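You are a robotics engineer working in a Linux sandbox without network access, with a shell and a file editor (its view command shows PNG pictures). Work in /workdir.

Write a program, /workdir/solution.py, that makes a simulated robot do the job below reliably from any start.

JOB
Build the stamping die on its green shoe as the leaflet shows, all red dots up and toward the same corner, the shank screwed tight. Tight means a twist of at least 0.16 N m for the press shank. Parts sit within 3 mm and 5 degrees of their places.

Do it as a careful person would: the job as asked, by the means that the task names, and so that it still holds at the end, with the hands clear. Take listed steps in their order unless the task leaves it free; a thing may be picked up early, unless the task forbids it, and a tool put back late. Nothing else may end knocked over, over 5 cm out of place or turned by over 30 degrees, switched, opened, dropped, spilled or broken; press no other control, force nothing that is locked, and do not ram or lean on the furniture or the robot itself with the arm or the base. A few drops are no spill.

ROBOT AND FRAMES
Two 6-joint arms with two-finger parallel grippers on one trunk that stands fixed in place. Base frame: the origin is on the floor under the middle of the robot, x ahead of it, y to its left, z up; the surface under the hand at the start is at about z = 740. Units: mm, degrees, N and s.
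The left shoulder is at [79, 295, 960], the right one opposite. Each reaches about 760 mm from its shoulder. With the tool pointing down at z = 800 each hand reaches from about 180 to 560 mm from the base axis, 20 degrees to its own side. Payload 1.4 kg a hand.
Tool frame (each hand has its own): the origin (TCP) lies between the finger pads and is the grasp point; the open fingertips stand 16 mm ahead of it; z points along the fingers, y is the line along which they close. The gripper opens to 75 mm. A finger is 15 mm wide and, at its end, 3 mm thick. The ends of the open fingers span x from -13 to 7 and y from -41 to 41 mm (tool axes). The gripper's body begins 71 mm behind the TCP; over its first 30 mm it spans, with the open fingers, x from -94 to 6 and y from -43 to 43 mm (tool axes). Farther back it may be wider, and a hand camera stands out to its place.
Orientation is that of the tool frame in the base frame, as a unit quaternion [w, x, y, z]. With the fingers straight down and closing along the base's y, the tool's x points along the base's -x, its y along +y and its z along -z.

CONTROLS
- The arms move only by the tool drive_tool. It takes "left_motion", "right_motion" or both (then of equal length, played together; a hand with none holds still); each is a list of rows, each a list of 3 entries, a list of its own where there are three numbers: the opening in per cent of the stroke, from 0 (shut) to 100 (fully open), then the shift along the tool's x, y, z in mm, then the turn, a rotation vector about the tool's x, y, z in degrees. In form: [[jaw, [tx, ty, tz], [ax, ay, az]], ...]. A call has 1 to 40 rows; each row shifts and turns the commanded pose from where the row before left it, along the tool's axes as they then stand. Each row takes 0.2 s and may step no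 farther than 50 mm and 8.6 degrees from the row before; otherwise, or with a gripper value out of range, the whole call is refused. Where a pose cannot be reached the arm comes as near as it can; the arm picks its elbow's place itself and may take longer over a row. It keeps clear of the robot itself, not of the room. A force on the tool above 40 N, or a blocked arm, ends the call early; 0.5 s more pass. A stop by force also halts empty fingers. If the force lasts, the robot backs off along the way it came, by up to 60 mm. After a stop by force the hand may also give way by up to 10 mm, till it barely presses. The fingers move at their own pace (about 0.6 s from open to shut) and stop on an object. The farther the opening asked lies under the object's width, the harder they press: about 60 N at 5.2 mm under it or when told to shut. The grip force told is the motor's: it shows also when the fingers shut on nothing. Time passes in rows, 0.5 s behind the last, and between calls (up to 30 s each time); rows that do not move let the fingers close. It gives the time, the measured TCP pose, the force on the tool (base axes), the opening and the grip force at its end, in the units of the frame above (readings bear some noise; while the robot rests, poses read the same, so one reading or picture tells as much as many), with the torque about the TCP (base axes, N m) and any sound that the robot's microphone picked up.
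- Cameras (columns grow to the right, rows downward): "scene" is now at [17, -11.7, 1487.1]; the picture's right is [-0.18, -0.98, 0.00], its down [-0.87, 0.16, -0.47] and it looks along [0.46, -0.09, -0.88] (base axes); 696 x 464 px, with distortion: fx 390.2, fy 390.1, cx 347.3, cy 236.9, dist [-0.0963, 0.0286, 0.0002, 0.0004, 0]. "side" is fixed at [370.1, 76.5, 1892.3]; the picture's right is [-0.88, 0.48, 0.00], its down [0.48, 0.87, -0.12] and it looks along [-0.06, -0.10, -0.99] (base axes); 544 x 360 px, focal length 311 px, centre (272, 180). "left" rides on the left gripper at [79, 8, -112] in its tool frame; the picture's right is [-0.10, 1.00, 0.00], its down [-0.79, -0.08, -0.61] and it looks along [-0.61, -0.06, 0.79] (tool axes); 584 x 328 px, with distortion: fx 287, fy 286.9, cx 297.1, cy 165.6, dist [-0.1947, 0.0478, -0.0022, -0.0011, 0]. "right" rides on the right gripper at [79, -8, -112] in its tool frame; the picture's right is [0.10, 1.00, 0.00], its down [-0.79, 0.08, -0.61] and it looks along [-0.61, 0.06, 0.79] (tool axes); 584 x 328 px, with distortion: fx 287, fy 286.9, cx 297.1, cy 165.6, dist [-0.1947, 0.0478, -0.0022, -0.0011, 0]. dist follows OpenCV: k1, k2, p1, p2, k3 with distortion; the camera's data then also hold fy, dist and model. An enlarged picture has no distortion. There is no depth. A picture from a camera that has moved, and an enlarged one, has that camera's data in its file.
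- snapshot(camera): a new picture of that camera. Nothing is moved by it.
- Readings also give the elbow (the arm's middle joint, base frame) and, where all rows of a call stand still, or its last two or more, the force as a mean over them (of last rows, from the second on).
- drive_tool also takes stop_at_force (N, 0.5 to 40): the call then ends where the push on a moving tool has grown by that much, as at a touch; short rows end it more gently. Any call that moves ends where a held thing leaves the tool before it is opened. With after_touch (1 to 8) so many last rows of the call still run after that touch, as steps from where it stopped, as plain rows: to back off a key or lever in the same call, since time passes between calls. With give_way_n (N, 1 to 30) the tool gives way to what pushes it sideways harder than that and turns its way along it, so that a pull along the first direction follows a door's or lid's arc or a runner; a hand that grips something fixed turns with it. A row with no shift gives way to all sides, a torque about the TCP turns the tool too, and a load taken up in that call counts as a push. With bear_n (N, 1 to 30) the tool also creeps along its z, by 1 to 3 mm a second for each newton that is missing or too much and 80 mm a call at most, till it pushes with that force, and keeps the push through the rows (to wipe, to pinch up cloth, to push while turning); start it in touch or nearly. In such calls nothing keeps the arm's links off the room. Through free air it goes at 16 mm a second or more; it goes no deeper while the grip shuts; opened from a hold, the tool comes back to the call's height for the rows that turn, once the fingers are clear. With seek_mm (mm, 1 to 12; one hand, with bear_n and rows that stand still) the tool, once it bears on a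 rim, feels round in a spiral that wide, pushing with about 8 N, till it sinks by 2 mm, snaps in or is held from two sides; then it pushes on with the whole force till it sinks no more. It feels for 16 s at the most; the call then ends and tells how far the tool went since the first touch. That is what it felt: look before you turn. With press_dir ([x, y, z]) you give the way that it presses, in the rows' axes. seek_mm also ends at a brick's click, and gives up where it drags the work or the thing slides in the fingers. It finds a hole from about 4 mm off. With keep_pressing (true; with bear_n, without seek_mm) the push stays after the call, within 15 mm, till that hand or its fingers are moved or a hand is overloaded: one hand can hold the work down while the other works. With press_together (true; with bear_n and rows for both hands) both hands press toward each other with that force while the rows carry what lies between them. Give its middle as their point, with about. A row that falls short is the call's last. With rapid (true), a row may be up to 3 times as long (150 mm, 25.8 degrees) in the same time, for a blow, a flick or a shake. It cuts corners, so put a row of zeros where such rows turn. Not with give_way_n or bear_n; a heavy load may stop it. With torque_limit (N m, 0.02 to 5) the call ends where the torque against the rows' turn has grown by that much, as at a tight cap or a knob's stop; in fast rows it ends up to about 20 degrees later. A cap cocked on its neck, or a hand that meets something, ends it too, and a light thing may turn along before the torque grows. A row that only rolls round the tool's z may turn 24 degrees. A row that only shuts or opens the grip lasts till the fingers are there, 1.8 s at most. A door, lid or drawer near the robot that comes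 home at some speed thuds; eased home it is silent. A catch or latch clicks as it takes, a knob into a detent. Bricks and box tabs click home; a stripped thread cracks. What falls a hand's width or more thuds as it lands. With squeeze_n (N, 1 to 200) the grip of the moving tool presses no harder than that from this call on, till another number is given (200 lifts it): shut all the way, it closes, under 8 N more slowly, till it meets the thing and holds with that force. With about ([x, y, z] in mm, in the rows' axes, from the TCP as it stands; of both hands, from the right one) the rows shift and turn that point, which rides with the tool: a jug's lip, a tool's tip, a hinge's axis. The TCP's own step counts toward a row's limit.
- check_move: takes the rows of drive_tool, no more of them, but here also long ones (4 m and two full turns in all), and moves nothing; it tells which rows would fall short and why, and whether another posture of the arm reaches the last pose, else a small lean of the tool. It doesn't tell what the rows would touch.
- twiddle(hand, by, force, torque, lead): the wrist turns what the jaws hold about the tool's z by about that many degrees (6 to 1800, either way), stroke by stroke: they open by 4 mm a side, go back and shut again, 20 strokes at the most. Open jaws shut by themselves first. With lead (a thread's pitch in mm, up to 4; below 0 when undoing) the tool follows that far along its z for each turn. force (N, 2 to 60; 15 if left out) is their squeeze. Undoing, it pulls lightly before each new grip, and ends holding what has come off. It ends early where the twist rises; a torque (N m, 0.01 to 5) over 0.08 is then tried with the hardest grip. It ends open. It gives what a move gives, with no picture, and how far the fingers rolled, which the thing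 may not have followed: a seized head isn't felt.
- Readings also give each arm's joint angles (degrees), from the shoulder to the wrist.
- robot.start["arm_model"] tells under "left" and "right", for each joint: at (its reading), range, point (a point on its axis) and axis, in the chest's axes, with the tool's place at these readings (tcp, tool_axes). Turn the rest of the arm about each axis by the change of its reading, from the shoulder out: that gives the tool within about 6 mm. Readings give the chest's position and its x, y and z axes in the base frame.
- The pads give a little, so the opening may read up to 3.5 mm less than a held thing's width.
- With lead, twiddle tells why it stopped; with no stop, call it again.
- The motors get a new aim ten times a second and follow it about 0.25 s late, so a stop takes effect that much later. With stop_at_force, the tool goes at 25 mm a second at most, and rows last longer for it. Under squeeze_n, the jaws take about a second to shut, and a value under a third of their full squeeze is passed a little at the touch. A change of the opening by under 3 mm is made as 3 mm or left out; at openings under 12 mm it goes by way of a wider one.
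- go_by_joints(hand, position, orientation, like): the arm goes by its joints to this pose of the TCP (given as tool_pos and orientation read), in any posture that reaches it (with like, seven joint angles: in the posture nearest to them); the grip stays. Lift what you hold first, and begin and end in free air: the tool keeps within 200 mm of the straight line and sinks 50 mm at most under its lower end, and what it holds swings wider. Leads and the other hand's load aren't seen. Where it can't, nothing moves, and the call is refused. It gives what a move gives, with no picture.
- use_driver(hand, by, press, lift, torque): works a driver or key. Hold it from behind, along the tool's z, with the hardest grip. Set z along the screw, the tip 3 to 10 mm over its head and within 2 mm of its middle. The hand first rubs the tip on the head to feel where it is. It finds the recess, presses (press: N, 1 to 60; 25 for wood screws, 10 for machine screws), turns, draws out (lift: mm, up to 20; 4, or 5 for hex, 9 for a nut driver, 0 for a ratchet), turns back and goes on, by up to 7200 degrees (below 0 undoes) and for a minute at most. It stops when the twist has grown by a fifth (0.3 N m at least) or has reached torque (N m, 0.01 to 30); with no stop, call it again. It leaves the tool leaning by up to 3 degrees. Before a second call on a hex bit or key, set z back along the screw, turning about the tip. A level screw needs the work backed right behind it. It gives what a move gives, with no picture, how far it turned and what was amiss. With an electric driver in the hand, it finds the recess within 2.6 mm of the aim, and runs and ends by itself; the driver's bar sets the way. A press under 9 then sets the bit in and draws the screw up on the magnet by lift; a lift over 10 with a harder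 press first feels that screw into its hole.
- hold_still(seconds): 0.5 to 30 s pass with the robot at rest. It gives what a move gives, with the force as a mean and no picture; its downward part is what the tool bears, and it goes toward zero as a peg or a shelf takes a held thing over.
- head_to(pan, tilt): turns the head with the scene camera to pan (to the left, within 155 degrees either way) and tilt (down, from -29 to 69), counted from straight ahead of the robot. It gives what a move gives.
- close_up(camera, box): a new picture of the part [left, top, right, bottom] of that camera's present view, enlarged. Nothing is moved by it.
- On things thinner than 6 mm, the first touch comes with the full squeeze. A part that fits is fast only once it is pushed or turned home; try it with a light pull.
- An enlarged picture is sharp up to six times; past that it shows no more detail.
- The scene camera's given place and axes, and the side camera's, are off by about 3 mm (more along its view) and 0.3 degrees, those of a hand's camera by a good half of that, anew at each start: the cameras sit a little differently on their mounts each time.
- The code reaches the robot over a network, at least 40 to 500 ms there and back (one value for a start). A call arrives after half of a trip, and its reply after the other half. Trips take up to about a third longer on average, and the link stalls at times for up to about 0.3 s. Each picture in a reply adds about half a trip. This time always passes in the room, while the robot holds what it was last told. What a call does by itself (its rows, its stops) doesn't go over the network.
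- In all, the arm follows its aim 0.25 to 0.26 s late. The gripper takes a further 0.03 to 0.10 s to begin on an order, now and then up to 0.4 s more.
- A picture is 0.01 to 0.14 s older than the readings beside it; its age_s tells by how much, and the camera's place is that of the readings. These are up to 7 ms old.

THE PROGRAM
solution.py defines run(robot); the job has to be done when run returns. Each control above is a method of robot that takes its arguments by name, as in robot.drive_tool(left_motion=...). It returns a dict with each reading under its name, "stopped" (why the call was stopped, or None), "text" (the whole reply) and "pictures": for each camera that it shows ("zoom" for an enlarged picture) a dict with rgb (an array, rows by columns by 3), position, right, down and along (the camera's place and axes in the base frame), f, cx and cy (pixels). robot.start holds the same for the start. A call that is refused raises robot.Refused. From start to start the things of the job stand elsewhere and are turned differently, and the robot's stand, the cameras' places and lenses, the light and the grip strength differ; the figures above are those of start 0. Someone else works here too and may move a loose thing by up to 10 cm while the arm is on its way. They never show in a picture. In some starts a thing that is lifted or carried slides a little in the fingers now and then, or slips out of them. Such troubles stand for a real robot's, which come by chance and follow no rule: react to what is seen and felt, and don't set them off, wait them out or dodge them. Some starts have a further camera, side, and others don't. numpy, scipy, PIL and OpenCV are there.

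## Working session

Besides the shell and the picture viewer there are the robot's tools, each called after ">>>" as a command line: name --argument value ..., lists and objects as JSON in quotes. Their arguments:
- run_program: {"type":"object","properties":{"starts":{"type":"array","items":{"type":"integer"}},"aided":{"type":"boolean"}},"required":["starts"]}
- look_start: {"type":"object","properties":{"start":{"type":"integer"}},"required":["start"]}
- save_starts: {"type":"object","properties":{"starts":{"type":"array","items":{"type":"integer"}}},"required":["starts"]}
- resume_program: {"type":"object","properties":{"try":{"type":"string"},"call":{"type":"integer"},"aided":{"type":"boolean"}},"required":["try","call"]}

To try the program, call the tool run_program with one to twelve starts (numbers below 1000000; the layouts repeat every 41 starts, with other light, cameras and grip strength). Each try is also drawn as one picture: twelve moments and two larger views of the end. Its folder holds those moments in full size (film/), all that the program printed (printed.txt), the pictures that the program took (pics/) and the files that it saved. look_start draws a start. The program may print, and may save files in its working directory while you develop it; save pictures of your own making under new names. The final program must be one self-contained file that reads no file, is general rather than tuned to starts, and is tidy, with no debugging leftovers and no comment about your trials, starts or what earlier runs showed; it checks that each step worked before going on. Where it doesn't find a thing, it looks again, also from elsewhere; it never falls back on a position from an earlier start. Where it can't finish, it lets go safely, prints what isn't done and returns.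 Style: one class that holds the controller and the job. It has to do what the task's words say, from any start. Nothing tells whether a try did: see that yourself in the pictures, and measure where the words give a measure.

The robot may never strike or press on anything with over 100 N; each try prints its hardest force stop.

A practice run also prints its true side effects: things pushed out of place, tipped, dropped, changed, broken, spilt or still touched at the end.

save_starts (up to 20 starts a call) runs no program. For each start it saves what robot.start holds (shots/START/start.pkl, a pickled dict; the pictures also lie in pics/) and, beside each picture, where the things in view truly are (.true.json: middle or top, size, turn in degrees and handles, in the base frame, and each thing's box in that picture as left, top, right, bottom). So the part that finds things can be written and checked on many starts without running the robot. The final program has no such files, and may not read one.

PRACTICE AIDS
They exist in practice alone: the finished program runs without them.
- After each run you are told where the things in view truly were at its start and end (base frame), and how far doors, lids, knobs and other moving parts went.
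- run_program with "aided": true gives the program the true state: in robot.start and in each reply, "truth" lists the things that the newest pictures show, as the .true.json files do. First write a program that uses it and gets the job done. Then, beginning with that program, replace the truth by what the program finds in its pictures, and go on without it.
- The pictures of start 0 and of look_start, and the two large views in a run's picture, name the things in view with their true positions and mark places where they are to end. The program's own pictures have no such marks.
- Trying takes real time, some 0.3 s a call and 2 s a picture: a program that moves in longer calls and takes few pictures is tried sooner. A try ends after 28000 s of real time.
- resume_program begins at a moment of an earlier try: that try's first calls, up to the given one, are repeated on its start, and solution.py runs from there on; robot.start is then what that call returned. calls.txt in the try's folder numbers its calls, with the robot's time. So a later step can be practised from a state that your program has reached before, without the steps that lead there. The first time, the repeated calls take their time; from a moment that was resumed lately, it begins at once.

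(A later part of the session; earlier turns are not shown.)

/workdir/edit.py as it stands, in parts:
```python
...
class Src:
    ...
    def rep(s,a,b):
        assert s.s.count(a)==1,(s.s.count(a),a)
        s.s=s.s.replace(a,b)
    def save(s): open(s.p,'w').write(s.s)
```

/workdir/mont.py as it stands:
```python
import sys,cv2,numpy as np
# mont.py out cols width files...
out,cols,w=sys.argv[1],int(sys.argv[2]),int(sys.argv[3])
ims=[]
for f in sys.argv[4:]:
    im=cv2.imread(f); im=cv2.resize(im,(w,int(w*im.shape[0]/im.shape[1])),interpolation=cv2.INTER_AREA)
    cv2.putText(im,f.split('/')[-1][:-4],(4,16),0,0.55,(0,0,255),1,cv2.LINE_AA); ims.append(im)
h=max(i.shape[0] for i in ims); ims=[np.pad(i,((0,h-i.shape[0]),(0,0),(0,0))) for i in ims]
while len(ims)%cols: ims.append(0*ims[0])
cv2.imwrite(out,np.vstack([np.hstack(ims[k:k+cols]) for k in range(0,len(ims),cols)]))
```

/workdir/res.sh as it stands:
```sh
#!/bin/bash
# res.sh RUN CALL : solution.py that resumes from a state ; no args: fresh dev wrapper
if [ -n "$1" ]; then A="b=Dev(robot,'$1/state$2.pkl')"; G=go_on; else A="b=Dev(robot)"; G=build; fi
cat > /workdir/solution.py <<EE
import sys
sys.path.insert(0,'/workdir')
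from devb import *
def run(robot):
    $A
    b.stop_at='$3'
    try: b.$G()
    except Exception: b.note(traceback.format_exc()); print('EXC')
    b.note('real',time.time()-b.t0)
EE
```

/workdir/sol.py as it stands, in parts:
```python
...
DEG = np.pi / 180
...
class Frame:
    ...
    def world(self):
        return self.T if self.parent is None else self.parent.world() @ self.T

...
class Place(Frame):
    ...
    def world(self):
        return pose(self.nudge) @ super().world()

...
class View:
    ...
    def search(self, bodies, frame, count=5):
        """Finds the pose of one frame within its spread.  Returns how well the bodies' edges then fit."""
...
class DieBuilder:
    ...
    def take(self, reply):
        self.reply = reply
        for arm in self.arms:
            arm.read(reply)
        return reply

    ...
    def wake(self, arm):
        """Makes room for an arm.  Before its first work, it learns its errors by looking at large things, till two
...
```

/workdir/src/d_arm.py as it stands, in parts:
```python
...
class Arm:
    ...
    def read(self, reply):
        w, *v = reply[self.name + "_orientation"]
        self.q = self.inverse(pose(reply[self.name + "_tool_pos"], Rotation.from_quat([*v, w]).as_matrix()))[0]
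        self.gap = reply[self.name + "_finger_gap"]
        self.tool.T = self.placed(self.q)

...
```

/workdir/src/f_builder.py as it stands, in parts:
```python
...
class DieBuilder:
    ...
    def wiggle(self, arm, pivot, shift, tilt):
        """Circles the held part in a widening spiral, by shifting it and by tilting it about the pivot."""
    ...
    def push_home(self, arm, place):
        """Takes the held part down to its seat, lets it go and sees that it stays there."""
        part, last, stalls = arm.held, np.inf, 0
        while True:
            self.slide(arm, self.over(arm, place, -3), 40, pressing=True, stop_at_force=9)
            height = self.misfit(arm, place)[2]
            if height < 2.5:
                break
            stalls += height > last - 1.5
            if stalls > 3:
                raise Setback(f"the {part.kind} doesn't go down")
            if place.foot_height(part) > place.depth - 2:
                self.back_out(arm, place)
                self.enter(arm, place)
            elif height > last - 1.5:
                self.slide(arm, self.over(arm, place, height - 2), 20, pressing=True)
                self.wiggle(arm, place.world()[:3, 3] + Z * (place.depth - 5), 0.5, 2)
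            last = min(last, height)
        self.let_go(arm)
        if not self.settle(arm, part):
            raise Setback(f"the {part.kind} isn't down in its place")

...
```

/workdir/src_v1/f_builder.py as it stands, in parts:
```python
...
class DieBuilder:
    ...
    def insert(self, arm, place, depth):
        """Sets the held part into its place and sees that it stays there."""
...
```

```bash
cd /workdir; grep "look\|SETBACK" runs/060_start164/log.txt | head -8 | cut -c1-150; grep -n "SETBACK" -B12 runs/058_start166/log.txt | sed -n 1,60p | cut -c1-200
```

```text
 368.0   look 106 punch plate [0.64 0.64 0.97] f 323 rel [0.44 4.78 3.12 | -0.41 -2.30 -0.77] 
 370.6   look 107 top plate [0.95 0.95 1.  ] f 471 rel [0.22 2.10 1.01 | -0.39 -0.10 -0.50] 
 375.2   look 108 punch plate [0.69 0.69 0.95] f 316 rel [-4.53 1.70 -1.84 | 0.21 -0.04 -0.05] 
 376.9   look 109 punch plate [0.69 0.69 0.88] f 301 rel [-0.06 0.82 -0.75 | -0.03 -0.30 0.22] 
 378.5   look 110 punch plate [0.64 0.64 0.83] f 288 rel [-0.39 0.01 -0.03 | -0.11 0.01 -0.15] 
 392.5   look 113 punch plate [0.8  0.8  0.93] f 322 rel [0.02 -0.60 -0.97 | 0.42 -0.21 0.06] 
 404.3   look 114 punch plate [0.77 0.77 0.95] f 326 rel [1.61 -0.48 -0.18 | 0.01 -0.19 -0.03] 
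 406.1   look 115 punch plate [0.78 0.78 0.92] f 309 rel [-0.16 0.04 -0.22 | 0.03 -0.09 0.11] 
96- 104.4    . r 2 miss [0.31 1.27 1.79 | 0.22 -0.26 0.01] F [0.2, -1.3, 8.5] Tz -0.02 gap 67.10 60.40 
97- 111.4    . r 32 miss [0.40 1.17 1.56 | -0.02 -0.01 -0.08] F [0.7, -0.9, 12.1] Tz 0.00 gap 67.10 59.50 
98- 112.6    . r 3 miss [0.11 1.17 8.93 | -0.02 0.15 -0.01] F [-0.6, -0.2, 4.0] Tz 0.02 gap 67.10 60.20 stopped in row 3 (right hand): the force on the tool changed by as much as was asked; the comman
99- 112.6   hold 28 guide 0.79 [-0.28 0.07 0.19 | 0.04 0.43 -0.07]
100- 112.6   look 28 shoe [0.64 0.64 0.64] f 792 rel [-0.10 -0.07 0.06 | 0.05 -0.02 -0.16] 
101- 112.6 error [0.01 0.83 5.80 | 0.46 0.16 -0.10]
102- 114.1    . r 2 miss [-0.15 0.17 1.73 | 0.13 -0.32 -0.08] F [1.3, -1.0, 9.6] Tz 0.01 gap 67.10 60.20 
103- 121.1    . r 32 miss [0.14 0.58 1.71 | -0.19 -0.31 -0.08] F [0.3, 0.4, 8.6] Tz 0.00 gap 67.10 60.00 
104- 122.2    . r 3 miss [-0.35 1.27 8.84 | 0.38 -0.24 -0.08] F [0.4, -0.8, 1.3] Tz 0.01 gap 67.10 60.10 stopped in row 3 (right hand): the force on the tool changed by as much as was asked; the comma
105- 122.2   hold 29 guide 0.80 [-0.20 -0.12 0.13 | -0.03 -0.14 -0.10]
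106- 122.2   look 29 shoe [0.65 0.65 0.78] f 794 rel [0.12 -0.18 -0.17 | -0.05 0.03 0.06] 
107- 122.2 error [-0.30 1.00 5.54 | 0.19 -0.23 0.08]
108: 122.2 SETBACK the guide doesn't go down
--
268- 287.7   look 75 punch plate [0.81 0.81 0.88] f 289 rel [4.91 -12.50 6.03 | 2.14 -0.23 -2.77] 
269- 290.4    . l 8 miss [0.53 -0.64 0.41 | 0.11 0.12 -0.17] F [1.0, -0.6, -0.4] Tz 0.02 gap 75.10 0.10 
270- 290.4   look 76 stripper [0.87 0.87 0.36] f 425 rel [-5.56 6.41 -5.15 | -4.05 0.28 -0.79] 
271- 298.5    . l 35 miss [0.34 1.25 -1.17 | 0.04 0.09 -0.51] F [-0.4, -0.3, -0.1] Tz -0.01 gap 75.10 0.10 
272- 299.6    . l 1 miss [-0.33 1.65 -0.65 | 0.05 0.07 -0.27] F [0.9, 0.5, 0.4] Tz 0.01 gap 68.00 0.00 
273- 308.0    . l 37 miss [0.64 -0.17 1.77 | -0.06 -0.11 0.26] F [-0.6, -0.1, 1.1] Tz -0.01 gap 68.00 0.10 
274- 308.0   look 77 stripper [0.78 0.78 0.79] f 247 rel [-2.54 5.65 -6.47 | -1.05 -0.02 -0.56] 
275- 309.6    . l 3 miss [1.07 0.73 -1.17 | -0.05 0.15 -0.36] F [1.4, -0.4, -1.2] Tz -0.01 gap 68.00 0.00 
276- 309.6   look 78 stripper [0.8  0.8  0.79] f 243 rel [-0.94 1.42 0.04 | -0.35 -0.06 0.28] 
277- 310.7    . l 1 miss [0.51 0.18 -1.03 | 0.00 0.25 -0.06] F [0.0, 0.5, 0.0] Tz -0.01 gap 68.00 0.10 
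278- 310.7   look 79 stripper [0.82 0.82 0.79] f 249 rel [-0.22 -0.18 -0.14 | -0.19 -0.08 -0.10] 
279- 312.0    . l 3 miss [0.31 0.38 10.47 | -0.09 0.43 -0.15] F [-0.5, -0.2, -0.4] Tz -0.02 gap 68.00 0.20  left hand out of reach, approached as far as the arm can: row 2 (row 2: the arm would meet t
280: 312.0 SETBACK the arm can't get there
--
539- 674.0    . r 9 miss [-0.12 0.73 2.97 | -0.20 -0.21 0.03] F [-0.5, 0.4, 0.9] Tz 0.00 gap 26.10 60.00 stopped in row 9 (right hand): the force on the tool changed by as much as was asked; the comma
540- 674.0   hold 157 square punch 0.72 [-0.09 -0.17 0.06 | 0.38 -1.61 0.19]
541- 674.0   look 157 punch plate [0.77 0.9  0.83] f 404 rel [-0.03 -0.40 -0.04 | 0.15 -0.03 0.12] 
542- 674.0 error [0.35 0.35 -0.02 | 1.41 -0.55 -0.53]
543- 675.9    . r 1 miss [-0.10 -0.10 -0.00 | 0.00 -0.00 -0.00] F [-0.4, 0.7, 0.0] Tz 0.00 gap 34.00 0.10 
544- 677.7    . r 6 miss [-0.04 -0.04 -1.11 | -0.02 0.03 -0.07] F [-0.9, -0.4, -0.4] Tz -0.03 gap 34.00 0.00 
545- 677.7   look 158 square punch [0.75 0.69 0.  ] f 550 rel [0.33 0.71 -0.02 | 0.03 0.01 -0.02] 
546- 677.7 error [0.08 -0.45 0.40 | -0.46 -0.35 0.01]
547- 677.7 MARK top plate 419
548- 677.7 plan top plate 0.29 None None
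549- 683.6    . r 21 miss [0.11 0.10 1.09 | 0.14 -0.26 -0.02] F [-0.6, -0.4, 0.1] Tz -0.02 gap 74.50 0.10 
550- 683.6   look 159 top plate [0.29 0.29 0.18] f 308 rel [-0.05 0.33 0.14 | 0.10 0.02 0.00] FAILED
551: 683.6 SETBACK the top plate isn't where it was
--
603- 746.2   look 175 shank [0.7  0.7  0.93] f 584 rel [-0.38 -0.21 -0.19 | -0.12 -0.07 0.00] 
604- 748.6    . r 6 miss [3.22 0.18 2.10 | -0.21 -0.68 0.00] F [-0.6, 0.8, 1.0] Tz -0.01 gap 36.90 0.00 
605- 748.6   look 176 shank [0.71 0.71 0.94] f 717 rel [0.25 -0.09 -1.82 | -0.04 -0.11 -0.06] 
606- 749.9    . r 2 miss [-1.98 -0.40 -1.25 | 0.33 0.69 -0.05] F [-1.6, -0.3, 1.1] Tz -0.01 gap 36.90 0.00 
607- 749.9   look 177 shank [0.72 0.72 0.87] f 728 rel [-0.35 0.09 0.52 | 0.01 -0.06 0.01] 
608- 751.0    . r 1 miss [-1.63 0.40 -2.29 | 0.18 0.29 0.06] F [-2.8, 0.0, -0.6] Tz -0.01 gap 36.90 0.10 
609- 751.0   look 178 shank [0.72 0.72 0.86] f 744 rel [-0.45 -0.34 -0.21 | -0.08 0.04 0.05] 
610- 752.1    . r 1 miss [0.55 0.34 -0.11 | -0.17 -0.08 0.07] F [-0.1, 0.1, -0.7] Tz 0.01 gap 36.90 0.00 
611- 753.1    . r 1 miss [0.36 0.14 -0.12 | -0.10 -0.00 0.04] F [-0.3, 0.3, 0.2] Tz -0.03 gap 25.20 59.80 
612- 755.2    . r 7 miss [-1.23 0.82 -2.44 | 0.25 0.12 0.04] F [5.0, -0.6, -2.5] Tz 0.01 gap 25.20 60.30 
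613- 755.2   hold 179 shank 0.73 [0.48 0.27 0.15 | -0.10 0.19 -0.10]
614- 757.2    . r 25 miss [245.20 106.90 67.22 | -79.37 57.67 59.57] F [-2.7, -0.2, 0.0] Tz 0.01 gap 0.00 46.10 stopped in row 5 (right hand): the held thing left the tool; the commanded pose is now t
615: 757.2 SETBACK the shank slipped out of the fingers
616- 757.2 MARK recover 480
617- 758.2    . r 1 miss [-0.00 0.00 0.20 | -0.03 0.03 0.08] F [0.1, -0.3, 0.0] Tz -0.03 gap 32.00 0.10 
618- 762.3    . r 17 miss [-0.63 -0.03 -0.03 | -0.12 0.13 -0.06] F [0.0, -0.6, 0.7] Tz -0.03 gap 32.00 0.00 
619- 762.3 seek shank 0.52 [ 575.73 -450.37  753.75] [ 0.99  0.09 -0.05]
620- 762.3 seek shank 0.52 [ 575.73 -450.37  753.75] [ 0.99  0.09 -0.05]
```

```bash
cd /workdir; cat > solution.py <<'E'
import sys
sys.path.insert(0,'/workdir')
from devb import *
class T(Dev):
    spoiled=False
    def look(s,arm,subject,*a):
        r=super().look(arm,subject,*a)
        if not s.spoiled:
            s.spoiled=True; arm.errors[4]+=12*DEG; arm.errors[0]-=4*DEG
        return r
def run(robot):
    b=T(robot,'058_start164/state244.pkl')
    b.take(robot.start)
    b.wake(b.left); print(b.left.looks, b.left.errors[:6]/DEG)
    print(open('log.txt').read())
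E
grep -n "SETBACK" -B42 -A22 runs/058_start153/log.txt | sed -n 1,90p | cut -c1-170
```

```text
85- 106.8   hold 26 guide 0.81 [-0.06 -0.04 0.07 | -0.07 0.01 -0.03]
86- 106.8   look 26 shoe [0.83 0.83 0.95] f 819 rel [-0.52 0.73 -0.27 | 0.15 0.06 0.03] 
87- 106.8 error [-0.09 0.60 11.74 | 0.17 -0.23 0.09]
88- 109.2    . r 5 miss [0.20 0.65 2.11 | 0.28 0.01 0.17] F [-0.8, -2.1, 12.0] Tz 0.05 gap 67.20 55.10 
89- 109.2   hold 27 guide 0.80 [0.04 -0.01 0.04 | 0.01 0.17 0.01]
90- 109.2   look 27 shoe [0.75 0.75 0.93] f 804 rel [0.52 -0.62 0.93 | -0.13 -0.15 -0.11] 
91- 109.2 error [0.65 0.03 7.00 | 0.30 -0.14 0.05]
92- 111.4    . r 3 miss [0.71 -0.06 9.57 | 0.40 0.10 0.04] F [-2.3, -0.2, 1.2] Tz -0.02 gap 67.20 55.10 stopped in row 3 (right hand): the force on the tool changed by as
93- 111.4   hold 28 guide 0.77 [0.01 -0.07 -0.91 | 0.02 -0.64 -0.16]
94- 111.4   look 28 shoe [0.72 0.72 0.94] f 804 rel [-0.23 -0.29 -0.39 | -0.27 -0.20 -0.41] 
95- 111.4 error [0.39 -0.22 7.09 | -0.52 0.06 -0.20]
96- 113.6    . r 3 miss [0.24 -0.42 -0.66 | -0.53 -0.10 -0.29] F [0.6, -0.1, -1.7] Tz -0.02 gap 67.20 54.10 
97- 114.5    . r 1 miss [0.06 -0.63 0.06 | -0.02 -0.14 0.11] F [0.4, 0.5, 1.0] Tz 0.00 gap 67.20 55.10 
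98- 114.5   hold 29 guide 0.80 [0.24 0.18 -0.25 | 0.14 0.29 0.08]
99- 114.5   look 29 shoe [0.8  0.8  0.95] f 824 rel [-0.43 1.20 -0.41 | 0.27 0.26 0.66] 
100- 114.5 error [0.03 0.93 11.89 | 0.60 0.17 0.68]
101- 117.0    . r 5 miss [-0.56 0.79 2.39 | 0.51 0.25 0.27] F [-0.8, -1.5, 10.3] Tz -0.03 gap 67.20 54.40 
102- 117.0   hold 30 guide 0.78 [-0.47 -0.21 0.53 | -0.03 -0.50 -0.02]
103- 117.0   look 30 shoe [0.75 0.75 0.94] f 797 rel [0.48 -0.56 0.68 | -0.07 -0.18 -0.01] 
104- 117.0 error [-0.49 -0.13 6.54 | -0.08 0.13 0.28]
105- 118.9    . r 3 miss [-0.35 0.20 9.72 | -0.01 0.05 0.37] F [-0.8, -0.8, 0.0] Tz 0.01 gap 67.20 54.80 stopped in row 3 (right hand): the force on the tool changed by a
106- 118.9   hold 31 guide 0.79 [0.05 0.08 -0.13 | 0.05 0.81 0.05]
107- 118.9   look 31 shoe [0.77 0.77 0.89] f 797 rel [-0.02 -0.27 -0.47 | 0.00 0.03 -0.05] 
108- 118.9 error [-0.35 -0.03 6.39 | 0.80 0.00 0.27]
109- 120.9    . r 2 miss [-0.16 -0.08 1.31 | 0.38 0.11 -0.13] F [-2.0, -2.4, 14.6] Tz -0.05 gap 67.20 54.40 
110- 128.0    . r 32 miss [0.33 0.78 1.39 | 0.36 0.11 -0.54] F [-2.4, -2.0, 8.0] Tz -0.02 gap 67.20 54.80 
111- 129.3    . r 3 miss [0.25 0.73 8.82 | 0.71 0.24 -0.56] F [0.5, 0.7, 3.5] Tz 0.03 gap 67.20 54.60 stopped in row 3 (right hand): the force on the tool changed by as m
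112- 129.3   hold 32 guide 0.77 [-0.16 -0.06 0.04 | -0.05 1.54 -0.02]
113- 129.3   look 32 shoe [0.61 0.61 0.98] f 798 rel [0.07 0.20 0.12 | 0.17 -0.00 0.06] 
114- 129.3 error [0.18 1.07 5.90 | 2.38 -0.09 -0.48]
115- 131.4    . r 3 miss [0.27 0.91 2.09 | 0.28 -0.14 0.06] F [-0.5, -1.1, 8.5] Tz 0.05 gap 67.20 55.20 
116- 138.5    . r 32 miss [0.65 0.76 2.14 | -0.20 0.07 0.23] F [-0.6, 0.0, 8.4] Tz -0.01 gap 67.20 54.40 
117- 139.9    . r 3 miss [0.56 1.07 9.28 | 0.03 -0.20 0.24] F [2.5, -0.7, 4.0] Tz 0.07 gap 67.20 54.40 stopped in row 3 (right hand): the force on the tool changed by as 
118- 139.9   hold 33 guide 0.77 [0.24 0.10 -0.31 | -0.01 0.20 -0.01]
119- 139.9   look 33 shoe [0.61 0.61 0.9 ] f 804 rel [-0.23 -0.47 -0.06 | 0.26 0.03 -0.39] 
120- 139.9 error [0.46 0.99 6.49 | 0.49 -0.25 -0.15]
121- 141.7    . r 2 miss [0.48 0.25 1.58 | 0.44 0.00 -0.07] F [-0.9, -0.8, 6.6] Tz 0.02 gap 67.20 55.30 
122- 148.8    . r 32 miss [0.46 0.47 1.47 | -0.07 0.05 -0.06] F [-0.3, -1.4, 11.5] Tz -0.02 gap 67.20 54.60 
123- 150.2    . r 3 miss [0.37 0.53 9.50 | 0.36 0.10 0.09] F [-1.2, -0.2, 2.5] Tz 0.03 gap 67.20 54.70 stopped in row 3 (right hand): the force on the tool changed by as 
124- 150.2   hold 34 guide 0.77 [-0.21 -0.12 0.20 | 0.01 0.15 0.04]
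125- 150.2   look 34 shoe [0.63 0.63 0.91] f 797 rel [0.32 0.04 -0.16 | 0.08 0.04 0.16] 
126- 150.2 error [0.51 0.46 6.14 | 0.59 0.10 0.21]
127: 150.2 SETBACK the guide doesn't go down
128- 150.2 MARK recover 88
129- 152.0    . r 1 miss [-0.92 -2.42 -1.27 | -0.91 -0.17 0.11] F [-0.2, 0.7, 1.0] Tz 0.00 gap 75.00 0.10 
130- 153.9    . r 6 miss [0.82 0.54 0.20 | -0.09 -0.07 -0.07] F [-0.2, 0.7, -1.7] Tz 0.02 gap 75.00 0.00 
131- 158.5    . r 19 miss [-0.06 -1.73 -0.66 | 0.20 0.32 -0.21] F [1.2, -0.6, -0.2] Tz 0.02 gap 75.00 0.00 
132- 168.0    . r 16 miss [-1.89 1.52 1.81 | 0.01 -0.22 -0.01] F [0.2, -0.5, 0.8] Tz 0.03 gap 75.00 0.00 
133- 168.0   look 35 guide [0.58 0.82 0.71] f 451 rel [0.93 1.27 0.12 | -0.79 0.06 0.73] 
134- 168.0 error [3.34 -0.02 3.38 | 0.28 -1.95 1.34]
135- 168.0 MARK guide 102
136- 168.0 plan guide 0.72 None None
137- 176.1    . r 29 miss [1.98 0.67 -0.74 | -0.14 -0.29 -0.01] F [0.3, -0.3, 0.2] Tz -0.02 gap 75.00 0.20 
138- 176.1   look 36 guide [0.63 0.28 0.53] f 476 rel [0.07 0.32 -0.12 | 0.10 -0.01 0.01] FAILED
139- 176.1   look 37 shoe [0.64 0.64 0.58] f 374 rel [0.49 -2.82 0.40 | -0.19 -0.12 -0.17] 
140: 176.1 SETBACK the guide isn't where it was
141- 176.1 MARK recover 105
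142- 184.2    . r 30 miss [0.56 -1.81 1.78 | -0.12 0.31 0.19] F [0.0, 0.8, -0.3] Tz 0.01 gap 75.00 0.00 
143- 193.3    . r 16 miss [-0.72 0.89 1.49 | 0.26 -0.20 0.18] F [-0.5, -0.1, 0.9] Tz -0.01 gap 75.00 0.10 
144- 193.3   look 38 guide [0.58 0.82 0.71] f 452 rel [0.64 3.65 -0.30 | -0.32 0.18 0.76] 
145- 193.3 error [3.23 -0.02 3.32 | 0.29 -2.00 1.30]
146- 193.3 MARK guide 117
147- 193.3 plan guide 1.78 None None
148- 197.8    . r 11 miss [0.81 -0.63 0.30 | -0.35 0.26 -0.10] F [0.6, 0.2, 0.5] Tz 0.05 gap 75.00 0.00 
149- 197.8   look 39 guide [0.57 0.68 0.56] f 600 rel [-0.88 -2.10 -0.29 | 0.21 0.03 -0.15] 
150- 200.0    . r 4 miss [0.22 -0.09 -0.90 | 0.26 -0.04 -0.13] F [-0.8, -0.8, 0.6] Tz 0.03 gap 75.00 0.10 
151- 200.0   look 40 guide [0.7  0.68 0.58] f 569 rel [-0.30 -0.35 0.48 | 0.06 -0.12 0.00] 
152- 202.4    . r 5 miss [-0.85 0.40 -0.81 | -0.18 -0.28 -0.09] F [0.4, -0.7, -0.4] Tz -0.02 gap 75.00 0.00 
153- 202.4   look 41 guide [0.69 0.65 0.59] f 498 rel [-0.03 0.17 -0.19 | 0.07 0.14 0.01] 
154- 204.0    . r 1 miss [0.87 -0.28 0.62 | -0.05 0.33 -0.24] F [0.2, 0.5, 0.5] Tz -0.04 gap 75.00 0.00 
155- 204.0   look 42 guide [0.69 0.63 0.55] f 507 rel [-0.10 0.59 0.01 | 0.13 -0.07 0.17] 
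156- 206.3    . r 1 miss [0.77 -0.18 0.72 | -0.05 0.34 -0.24] F [-0.7, -0.8, 1.7] Tz 0.04 gap 67.30 55.30 
157- 207.8    . r 3 miss [4.26 1.43 6.64 | 0.86 -1.21 0.52] F [0.8, -0.5, 0.8] Tz -0.01 gap 67.30 55.00 stopped in row 3 (right hand): the force on the tool changed by as
158- 207.8   hold 43 guide 0.73 [0.01 -0.13 -0.56 | 0.11 -1.33 0.04]
159- 207.8   look 43 shoe [0.59 0.59 0.69] f 829 rel [-0.31 -0.23 0.34 | -0.32 -0.12 -0.04] 
160- 207.8 error [4.19 1.27 4.57 | -0.77 -0.95 0.47]
161- 209.9    . r 4 miss [3.46 2.65 7.91 | 0.04 -0.06 0.25] F [-0.7, -0.6, 1.0] Tz -0.01 gap 67.30 54.70 stopped in row 4 (right hand): the force on the tool changed by a
162- 209.9   hold 44 guide 0.73 [0.02 -0.04 -0.02 | 0.06 -0.01 0.03]
```

>>> resume_program --try "058_start164" --call 244

```text
start 164: the program ran to its end; ended at 373 s after 9 calls; force stops 0; side effects: none; picture: runs/061_start164/film.png
truly, at the start (base frame, mm): die shoe middle [306.0, -85.0, 756.0], turned 54.0 degrees; die insert middle [354.0, 97.0, 750.0], turned 30.0 degrees; guide pillar middle [561.0, -239.0, 802.0], turned -103.0 degrees; strip guide middle [252.0, 52.0, 747.0], turned 18.0 degrees; die spring middle [451.0, -140.0, 756.0], turned 105.0 degrees; guide pillar middle [550.0, -288.0, 802.0], turned -103.0 degrees; strip guide middle [446.0, -66.0, 747.0], turned 59.0 degrees; die spring middle [389.0, -240.0, 756.0], turned 155.0 degrees; stripper plate middle [265.0, 204.0, 744.0], turned 96.0 degrees; punch plate middle [475.0, 334.0, 746.0], turned 6.0 degrees; round punch middle [539.0, -337.0, 775.0], turned -103.0 degrees; square punch middle [292.0, -362.0, 769.0], turned -162.0 degrees; top plate middle [463.0, 106.0, 749.0], turned -76.0 degrees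; press shank middle [427.0, -509.0, 753.0], turned -123.0 degrees; shank rest middle [380.0, -390.0, 745.0], turned -90.0 degrees; tool block middle [544.0, -312.0, 755.0], turned -103.0 degrees
truly, at the end (base frame, mm): die shoe middle [306.0, -85.0, 756.0], turned 54.0 degrees; die insert middle [307.0, -86.0, 764.0], turned 54.0 degrees; guide pillar middle [340.0, -38.0, 802.0], turned 145.0 degrees; strip guide middle [282.0, -68.0, 771.0], turned 54.0 degrees; die spring middle [272.0, -132.0, 802.0], turned 160.0 degrees; guide pillar middle [273.0, -133.0, 802.0], turned 129.0 degrees; strip guide middle [330.0, -102.0, 771.0], turned 55.0 degrees; die spring middle [340.0, -38.0, 802.0], turned -151.0 degrees; stripper plate middle [307.0, -85.0, 782.0], turned 54.0 degrees; punch plate middle [475.0, 334.0, 746.0], turned 6.0 degrees; round punch middle [539.0, -337.0, 775.0], turned -102.0 degrees; square punch middle [292.0, -362.0, 769.0], turned -162.0 degrees; top plate middle [463.0, 106.0, 749.0], turned -76.0 degrees; press shank middle [427.0, -509.0, 753.0], turned -123.0 degrees; tool block middle [544.0, -312.0, 755.0], turned -102.0 degrees; leaflet middle [744.0, -150.0, 873.0], turned -97.0 degrees
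2 [-0.11 -0.42 -1.01 -0.86 -0.01  0.74]
 359.0    . r 25 miss [-1.27 0.07 0.89 | 0.45 0.25 0.02] F [0.2, -0.6, 0.5] Tz 0.00 gap 34.70 0.10 
 364.5    . l 24 miss [-0.54 0.58 0.90 | 0.06 0.10 -0.00] F [-1.0, 0.1, -0.6] Tz 0.01 gap 75.10 0.00 
 364.5   look 106 punch plate [0.65 0.65 0.96] f 323 rel [0.76 4.27 3.47 | -0.21 -2.26 -0.76] 
 367.2    . l 8 miss [0.69 -0.38 -0.03 | 0.16 -0.21 -0.29] F [2.1, -0.7, 0.2] Tz -0.03 gap 75.10 0.10 
 367.2   look 107 top plate [0.29 0.29 0.28] f 468 rel [0.04 0.08 -0.03 | 0.02 -0.01 0.01] FAILED
 369.8    . l 8 miss [-0.52 -0.25 1.10 | -0.58 0.42 0.28] F [-1.3, 2.4, -0.8] Tz -0.05 gap 75.10 0.10 
 369.8   look 108 shoe [0.73 0.73 0.93] f 321 rel [-6.67 -3.75 3.31 | -2.21 0.43 -0.43] 
 373.1    . l 10 miss [0.45 -0.03 -0.63 | 0.36 -0.23 -0.29] F [-0.9, 0.9, -0.5] Tz -0.02 gap 75.10 0.10 
 373.1   look 109 block [0.9  0.9  0.99] f 677 rel [-0.54 -1.88 0.20 | 0.56 0.44 -0.14]
```

```bash
cd /workdir; cat > t_stall.py <<'E'
import glob,re,collections
import numpy as np
st=collections.defaultdict(collections.Counter)
for f in sorted(glob.glob('runs/0[345]*_start*/log.txt')):
    if int(f.split('/')[1][:3])<38: continue
    T=open(f).read()
    if 'MARK recover 3' not in T[:40]: continue
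    for seg in T.split('MARK ')[1:]:
        kind=re.match(r'\D+',seg).group(0).strip()
        if kind in('recover','stroke','straighten') or 'error' not in seg: continue
        L=seg.split('\n')
        w=[i for i,l in enumerate(L) if re.search(r' \. r 32 miss',l) and i and re.search(r' \. r [1-9] miss',L[i-1])]
        out='stall' if "doesn't go down" in seg else 'noin' if "doesn't go in" in seg else 'other' if 'SETBACK' in seg else 'ok'
        st[kind][len(w),out]+=1
        if out in('stall','noin') or (kind=='guide' and len(w)>=1):
            errs=[l.split('error ')[1] for l in L if ' error ' in l]
            print(f.split('/')[1],kind,len(w),out,errs[-2],errs[-1],re.findall(r'hold \d+.*\n',seg) and re.findall(r'gap ([\d.]+)',seg)[-4])
for k in st: print(k,sorted(st[k].items()))
E
python3 t_stall.py
```

```text
043_start137 guide 3 stall [0.67 0.23 5.71 | -0.09 -0.23 0.21] [0.92 0.42 6.02 | 0.41 -0.19 0.07] 67.30
045_start61 spring 0 noin [-0.59 0.47 71.78 | -0.00 -0.19 0.03] [-0.59 1.40 71.75 | 0.26 -0.12 -0.30] 26.90
045_start62 guide 1 ok [0.62 -0.35 -0.18 | 0.45 1.30 0.22] [0.23 -0.42 -0.57 | -0.24 -0.25 0.43] 67.50
045_start70 round punch 3 stall [0.77 -0.85 5.75 | -0.46 -0.15 -0.81] [0.73 0.05 5.83 | 0.20 0.02 -0.37] 11.30
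045_start70 top plate 0 noin [0.67 0.89 26.21 | -0.08 -1.99 -0.06] [1.77 0.82 25.92 | -0.37 -1.90 0.08] 56.00
045_start70 top plate 0 noin [2.37 -0.21 27.04 | 0.01 -0.74 -0.01] [2.12 -0.12 26.09 | -0.39 -1.95 -0.10] 56.00
045_start71 guide 3 stall [0.22 -0.06 4.89 | -0.01 0.03 0.02] [0.25 0.51 5.50 | 0.29 -0.11 0.10] 67.20
053_start110 pillar 3 stall [1.45 -0.41 2.85 | 0.01 0.26 0.31] [1.74 -0.38 2.92 | -0.29 -0.22 0.30] 15.10
058_start153 guide 3 stall [0.46 0.99 6.49 | 0.49 -0.25 -0.15] [0.51 0.46 6.14 | 0.59 0.10 0.21] 67.20
058_start153 guide 3 ok [-1.03 -1.94 -2.36 | -1.27 0.16 -0.28] [-0.08 -0.23 -0.66 | -0.59 -0.51 -0.10] 67.30
058_start166 guide 3 stall [0.01 0.83 5.80 | 0.46 0.16 -0.10] [-0.30 1.00 5.54 | 0.19 -0.23 0.08] 67.10
insert [((0, 'ok'), 86)]
guide [((0, 'ok'), 168), ((1, 'ok'), 1), ((3, 'ok'), 1), ((3, 'stall'), 4)]
pillar [((0, 'ok'), 170), ((0, 'other'), 1), ((1, 'ok'), 1), ((3, 'stall'), 1)]
stripper [((0, 'ok'), 86)]
spring [((0, 'noin'), 1), ((0, 'ok'), 173), ((1, 'ok'), 2)]
punch plate [((0, 'ok'), 84)]
round punch [((0, 'ok'), 72), ((0, 'other'), 1), ((1, 'ok'), 10), ((2, 'ok'), 1), ((3, 'stall'), 1)]
square punch [((0, 'ok'), 83), ((1, 'ok'), 1)]
top plate [((0, 'noin'), 2), ((0, 'ok'), 84)]
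shank [((0, 'ok'), 83), ((1, 'ok'), 1)]
```

```bash
cd /workdir; R=runs/058_start153; sed -n 160,190p $R/log.txt | cut -c1-150; python3 mont.py v/m153.png 3 560 $R/look028.jpg $R/look031.jpg $R/look034.jpg $R/look035.jpg $R/look036.jpg $R/look040.jpg $R/look043.jpg $R/look046.jpg $R/look048.jpg
```

```text
 207.8 error [4.19 1.27 4.57 | -0.77 -0.95 0.47]
 209.9    . r 4 miss [3.46 2.65 7.91 | 0.04 -0.06 0.25] F [-0.7, -0.6, 1.0] Tz -0.01 gap 67.30 54.70 stopped in row 4 (right hand): the force on the t
 209.9   hold 44 guide 0.73 [0.02 -0.04 -0.02 | 0.06 -0.01 0.03]
 209.9   look 44 shoe [0.77 0.77 0.64] f 834 rel [0.17 -0.17 0.19 | -0.19 -0.19 -0.10] 
 209.9 error [3.63 2.41 5.11 | -0.17 -0.15 0.14]
 212.1    . r 4 miss [3.34 0.46 1.59 | 0.22 0.07 -0.31] F [0.3, -0.4, 1.1] Tz 0.00 gap 67.30 54.90 
 219.3    . r 32 miss [3.01 -0.03 1.48 | -0.08 0.32 -0.59] F [0.1, -0.8, 4.9] Tz -0.03 gap 67.30 54.30 
 220.6    . r 3 miss [3.42 1.75 7.86 | 0.87 -0.08 -0.68] F [-0.3, -1.0, 1.8] Tz -0.01 gap 67.30 55.10 stopped in row 3 (right hand): the force on the 
 220.6   hold 45 guide 0.74 [-0.04 -0.05 0.06 | -0.02 0.01 -0.02]
 220.6   look 45 shoe [0.71 0.71 0.66] f 826 rel [0.03 -0.05 0.26 | -0.03 -0.07 0.04] 
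 220.6 error [3.50 1.98 5.12 | 0.83 -0.17 -0.63]
 222.8    . r 4 miss [3.05 1.08 1.42 | 0.40 -0.53 0.04] F [0.0, -1.3, 4.3] Tz -0.04 gap 67.30 55.10 
 229.9    . r 32 miss [2.09 0.01 1.84 | -0.08 -0.10 -0.20] F [-0.8, -0.4, 2.3] Tz -0.01 gap 67.30 55.20 
 231.4    . r 3 miss [1.84 1.39 8.45 | 0.51 0.03 0.08] F [-1.0, 0.0, 0.4] Tz -0.02 gap 67.30 55.50 stopped in row 3 (right hand): the force on the too
 231.4   hold 46 guide 0.76 [0.04 0.03 -0.01 | -0.10 0.14 -0.07]
 231.4   look 46 shoe [0.72 0.72 0.66] f 832 rel [-0.03 0.41 -0.34 | 0.08 -0.04 0.04] 
 231.4 error [1.91 2.04 5.18 | 0.71 -0.16 0.15]
 233.4    . r 3 miss [1.30 -1.06 0.96 | -0.15 -0.59 0.22] F [0.9, -1.7, 5.1] Tz -0.03 gap 67.30 54.60 
 240.6    . r 32 miss [-0.91 -3.15 -2.28 | -1.51 0.01 -0.06] F [-0.9, 1.7, 0.3] Tz -0.01 gap 67.30 55.30 
 241.9    . r 3 miss [-1.12 -2.08 0.32 | -1.01 0.14 -0.12] F [-0.3, -1.3, 3.0] Tz 0.01 gap 67.30 55.10 
 241.9   hold 47 guide 0.83 [0.28 0.03 -0.23 | -0.02 0.45 -0.03]
 241.9   look 47 shoe [0.69 0.69 0.54] f 798 rel [-0.01 0.61 0.14 | -0.71 0.00 -0.18] 
 241.9 error [-1.03 -1.94 -2.36 | -1.27 0.16 -0.28]
 243.7    . r 1 miss [-1.09 -1.79 0.32 | -0.76 0.05 -0.22] F [0.0, 0.1, 2.3] Tz 0.00 gap 75.00 0.00 
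 245.7    . r 6 miss [-0.58 0.12 -1.95 | 0.09 0.07 0.02] F [0.3, 0.6, 0.2] Tz -0.02 gap 75.00 0.00 
 245.7   look 48 guide [0.77 0.9  0.27] f 624 rel [0.08 0.30 -0.12 | 0.59 0.22 0.29] 
 245.7 error [-0.08 -0.23 -0.66 | -0.59 -0.51 -0.10]
 245.7 MARK guide 145
 245.7 plan guide 1.63 None None
 254.0    . r 30 miss [-2.20 -1.33 -2.14 | -0.47 0.25 -0.16] F [-2.8, -3.0, 1.1] Tz -0.01 gap 75.00 0.20 
 254.0   look 49 guide [0.79 0.79 1.  ] f 606 rel [-1.44 -0.50 -2.01 | -0.79 0.38 1.15] 
```

View /workdir/v/m153.png

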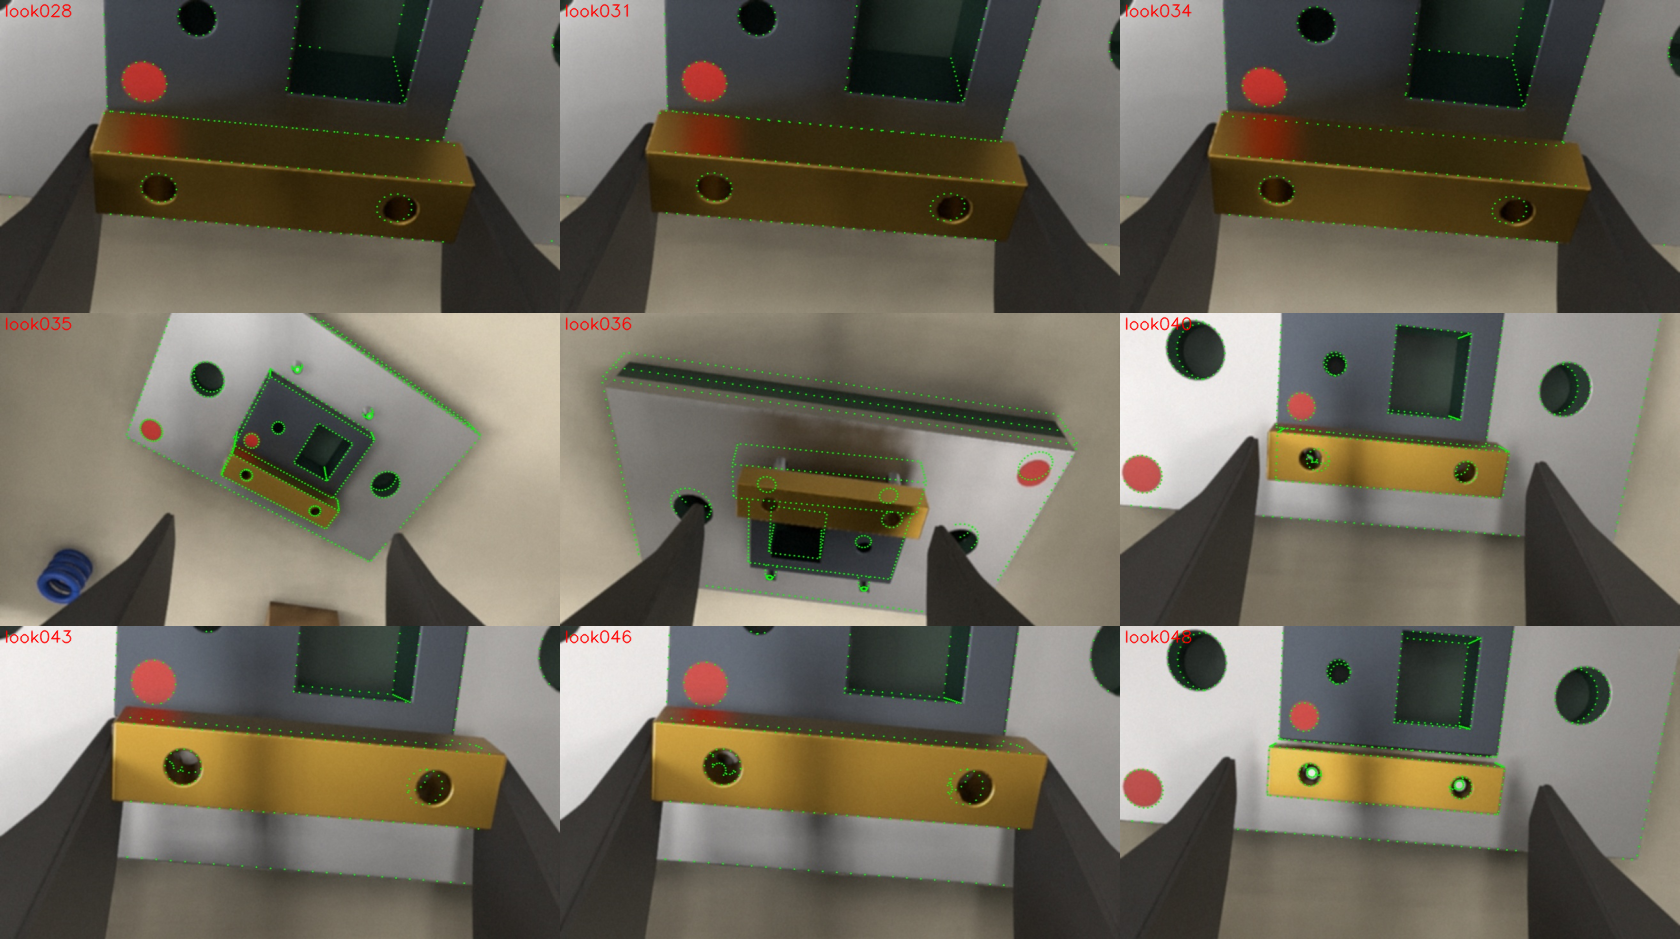

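```bash
cd /workdir; python3 - <<'E'
from edit import Src
s=Src('src/f_builder.py')
s.rep('''                self.wiggle(arm, place.world()[:3, 3] + Z * (place.depth - 5), 0.5, 2)
''','''                at_mouth = height > place.depth - 6
                self.wiggle(arm, place.world()[:3, 3] + Z * (place.depth - 5), max(0.5, stalls * at_mouth), 2)
''')
s.save()
E
python3 build.py; grep MARK runs/058_start153/log.txt | head -5;  grep MARK runs/058_start166/log.txt | head -5; C=$(grep -m1 "MARK guide" runs/058_start153/log.txt | awk '{print $NF}'); ./res.sh 058_start153 $C pillar; echo $C
```

```text
2193 lines
   2.3 MARK recover 3
  10.4 MARK insert 14
  76.0 MARK guide 42
 150.2 MARK recover 88
 168.0 MARK guide 102
   1.9 MARK recover 3
  10.3 MARK insert 14
  64.5 MARK guide 42
 122.2 MARK recover 77
 136.1 MARK guide 91
42
```

>>> resume_program --try "058_start153" --call 42

```text
start 153: the program ran to its end; ended at 180 s after 77 calls; force stops 0; side effects: none; picture: runs/062_start153/film.png
truly, at the start (base frame, mm): die shoe middle [334.0, -207.0, 756.0], turned -9.0 degrees; die insert middle [239.0, -68.0, 750.0], turned -165.0 degrees; guide pillar middle [400.0, -370.0, 802.0], turned -79.0 degrees; strip guide middle [474.0, 64.0, 747.0], turned 135.0 degrees; die spring middle [218.0, -364.0, 756.0], turned 156.0 degrees; guide pillar middle [409.0, -419.0, 802.0], turned -79.0 degrees; strip guide middle [285.0, 46.0, 747.0], turned 162.0 degrees; die spring middle [407.0, -69.0, 756.0], turned 123.0 degrees; stripper plate middle [237.0, 200.0, 744.0], turned 6.0 degrees; punch plate middle [360.0, 200.0, 746.0], turned -90.0 degrees; round punch middle [418.0, -468.0, 775.0], turned -79.0 degrees; square punch middle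 [280.0, -513.0, 769.0], turned -4.0 degrees; top plate middle [492.0, 186.0, 749.0], turned -18.0 degrees; press shank middle [550.0, -380.0, 753.0], turned -159.0 degrees; shank rest middle [330.0, -440.0, 745.0], turned -90.0 degrees; tool block middle [413.0, -444.0, 755.0], turned -79.0 degrees
truly, at the end (base frame, mm): die shoe middle [334.0, -207.0, 756.0], turned -9.0 degrees; die insert middle [334.0, -207.0, 764.0], turned -9.0 degrees; guide pillar middle [400.0, -370.0, 802.0], turned -79.0 degrees; strip guide middle [339.0, -178.0, 771.0], turned 171.0 degrees; die spring middle [218.0, -364.0, 756.0], turned 156.0 degrees; guide pillar middle [409.0, -419.0, 802.0], turned -79.0 degrees; strip guide middle [330.0, -235.0, 771.0], turned -9.0 degrees; die spring middle [407.0, -69.0, 756.0], turned 123.0 degrees; stripper plate middle [237.0, 200.0, 744.0], turned 6.0 degrees; punch plate middle [360.0, 200.0, 746.0], turned -90.0 degrees; square punch middle [280.0, -513.0, 769.0], turned -4.0 degrees; top plate middle [492.0, 186.0, 749.0], turned -18.0 degrees; press shank middle [550.0, -380.0, 753.0], turned -159.0 degrees; shank rest middle [330.0, -440.0, 745.0], turned -90.0 degrees; tool block middle [413.0, -444.0, 755.0], turned -79.0 degrees; leaflet middle [704.0, -105.0, 873.0], turned -90.0 degrees
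EXC
```

```bash
cd /workdir; grep "error\|SETBACK\|r 32\|MARK" runs/062_start153/log.txt | cut -c1-130; ./res.sh 058_start166 42 pillar
```

```text
  77.6 MARK guide 43
 106.9 error [-1.63 0.33 11.39 | -0.68 0.14 0.14]
 108.7 error [-0.07 -0.25 10.85 | -0.24 -0.13 -0.08]
 111.0 error [0.52 0.50 6.82 | 0.53 -0.46 -0.19]
 113.0 error [0.14 1.08 6.41 | 1.06 0.02 -0.47]
 114.9 error [-0.10 0.60 6.96 | 0.34 -0.08 -0.01]
 118.0 error [-0.84 0.32 10.66 | -0.20 0.23 0.18]
 120.4 error [0.97 -0.02 6.91 | 0.66 0.03 -0.06]
 122.3 error [0.92 0.07 6.69 | 0.69 -0.00 0.01]
 125.4 error [-0.43 -0.20 12.31 | -0.63 0.24 0.52]
 128.0 error [-0.49 -0.70 5.28 | 0.11 -0.26 -0.07]
 130.0 error [-0.63 -1.70 -2.41 | -0.09 -0.27 0.07]
 133.8 error [0.24 -0.30 -0.99 | -0.72 0.18 -0.04]
 133.8 MARK guide 90
 158.3 error [-0.40 -1.15 12.50 | 1.64 -0.32 -0.43]
 159.9 error [1.01 0.73 12.11 | -0.12 -0.23 -0.11]
 161.6 error [0.90 0.24 12.12 | 0.00 -0.38 -0.26]
 164.2 error [-1.60 -1.27 8.70 | -0.91 -0.06 0.14]
 172.0    . r 32 miss [-0.16 0.93 -0.35 | 0.27 -0.12 0.53] F [1.4, 0.5, -2.0] Tz -0.05 gap 67.20 54.80 
 173.1 error [-0.67 0.54 3.62 | -0.03 0.15 0.71]
 175.5 error [-0.64 0.42 -0.12 | 0.01 0.09 0.11]
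 179.4 error [-0.32 0.59 -0.62 | 0.62 -0.40 -0.11]
 179.4 MARK pillar 119
```

>>> resume_program --try "058_start166" --call 42

```text
start 166: the program ran to its end; ended at 188 s after 91 calls; force stops 0; side effects: none; picture: runs/063_start166/film.png
truly, at the start (base frame, mm): die shoe middle [283.0, -262.0, 756.0], turned -3.0 degrees; die insert middle [455.0, 19.0, 750.0], turned 57.0 degrees; guide pillar middle [405.0, -393.0, 802.0], turned -88.0 degrees; strip guide middle [456.0, -170.0, 747.0], turned -47.0 degrees; die spring middle [419.0, -252.0, 756.0], turned 98.0 degrees; guide pillar middle [407.0, -443.0, 802.0], turned -88.0 degrees; strip guide middle [488.0, -255.0, 747.0], turned -153.0 degrees; die spring middle [272.0, -590.0, 756.0], turned 138.0 degrees; stripper plate middle [226.0, 124.0, 744.0], turned -86.0 degrees; punch plate middle [348.0, 217.0, 746.0], turned -79.0 degrees; round punch middle [410.0, -493.0, 775.0], turned -88.0 degrees; square punch middle [541.0, -627.0, 769.0], turned -87.0 degrees; top plate middle [305.0, -92.0, 749.0], turned 29.0 degrees; press shank middle [577.0, -455.0, 753.0], turned 38.0 degrees; tool block middle [409.0, -468.0, 755.0], turned -88.0 degrees; shank rest middle [330.0, -540.0, 745.0], turned -90.0 degrees
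truly, at the end (base frame, mm): die shoe middle [283.0, -262.0, 756.0], turned -3.0 degrees; die insert middle [283.0, -261.0, 764.0], turned -3.0 degrees; guide pillar middle [405.0, -393.0, 802.0], turned -88.0 degrees; strip guide middle [284.0, -233.0, 771.0], turned -3.0 degrees; die spring middle [419.0, -252.0, 756.0], turned 98.0 degrees; guide pillar middle [407.0, -443.0, 802.0], turned -88.0 degrees; strip guide middle [281.0, -290.0, 771.0], turned 177.0 degrees; die spring middle [272.0, -590.0, 756.0], turned 138.0 degrees; stripper plate middle [226.0, 124.0, 744.0], turned -86.0 degrees; punch plate middle [348.0, 217.0, 746.0], turned -79.0 degrees; round punch middle [410.0, -493.0, 775.0], turned -88.0 degrees; square punch middle [541.0, -627.0, 769.0], turned -87.0 degrees; top plate middle [305.0, -92.0, 749.0], turned 29.0 degrees; press shank middle [577.0, -455.0, 753.0], turned 38.0 degrees; tool block middle [409.0, -468.0, 755.0], turned -88.0 degrees; shank rest middle [330.0, -540.0, 745.0], turned -90.0 degrees
Setback: the guide doesn't go down.
EXC
```

```bash
cd /workdir; grep "error\|SETBACK\|r 32\|MARK" runs/063_start166/log.txt | cut -c1-130
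```

```text
  65.8 MARK guide 43
  88.8 error [-1.12 -0.57 11.75 | -1.02 0.45 -0.15]
  90.1 error [0.62 0.38 11.47 | -0.44 -0.26 0.17]
  92.2 error [0.09 -0.01 6.84 | 0.59 -0.02 0.00]
  93.8 error [-2.30 0.47 6.30 | 7.44 0.17 -0.15]
  96.8 error [0.54 0.65 12.51 | 0.31 -0.36 0.22]
  99.0 error [0.25 0.72 7.68 | -0.14 0.24 -0.06]
 106.5    . r 32 miss [0.51 1.43 2.99 | 0.15 0.25 -0.57] F [0.8, -1.0, 10.4] Tz -0.02 gap 67.10 59.70 
 107.4 error [0.91 2.55 7.37 | 0.30 -0.05 -0.22]
 110.3 error [-0.69 -0.35 11.79 | 0.02 0.65 -0.27]
 112.6 error [-0.46 -1.17 5.97 | -0.46 0.16 0.13]
 114.2 error [-0.41 -1.18 5.98 | -0.50 0.13 0.16]
 122.7    . r 32 miss [0.34 -0.12 1.63 | 0.16 0.11 0.16] F [-1.2, -1.5, 16.7] Tz -0.03 gap 67.10 60.10 
 123.9 error [-0.35 -0.39 5.99 | 0.65 0.28 -0.08]
 132.3    . r 32 miss [0.01 -0.70 1.55 | -0.32 0.30 -0.17] F [0.2, -1.0, 11.8] Tz -0.02 gap 67.10 59.90 
 133.5 error [0.14 -1.29 5.30 | -1.08 0.08 0.08]
 142.0    . r 32 miss [-0.10 -0.43 1.74 | -0.11 -0.27 0.19] F [1.7, -0.6, 13.8] Tz -0.04 gap 67.10 59.70 
 143.2 error [0.40 -0.49 5.92 | 0.67 -0.13 0.09]
 143.2 SETBACK the guide doesn't go down
 143.2 MARK recover 93
 157.6 error [0.09 0.02 -0.97 | -0.37 0.12 0.01]
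 157.6 MARK guide 107
 178.0 error [-0.35 0.60 11.80 | 1.37 -0.26 -0.12]
 179.3 error [1.51 0.36 11.84 | -0.08 -0.15 -0.15]
 180.6 error [-0.42 -0.16 11.66 | -0.10 -0.02 -0.23]
 182.6 error [-0.85 -0.14 4.49 | -1.39 -0.16 0.25]
 184.6 error [-0.72 -0.76 0.35 | -0.44 -0.29 0.18]
 187.9 error [-0.43 -0.08 -0.37 | 0.57 -0.39 -0.04]
 187.9 MARK pillar 133
```

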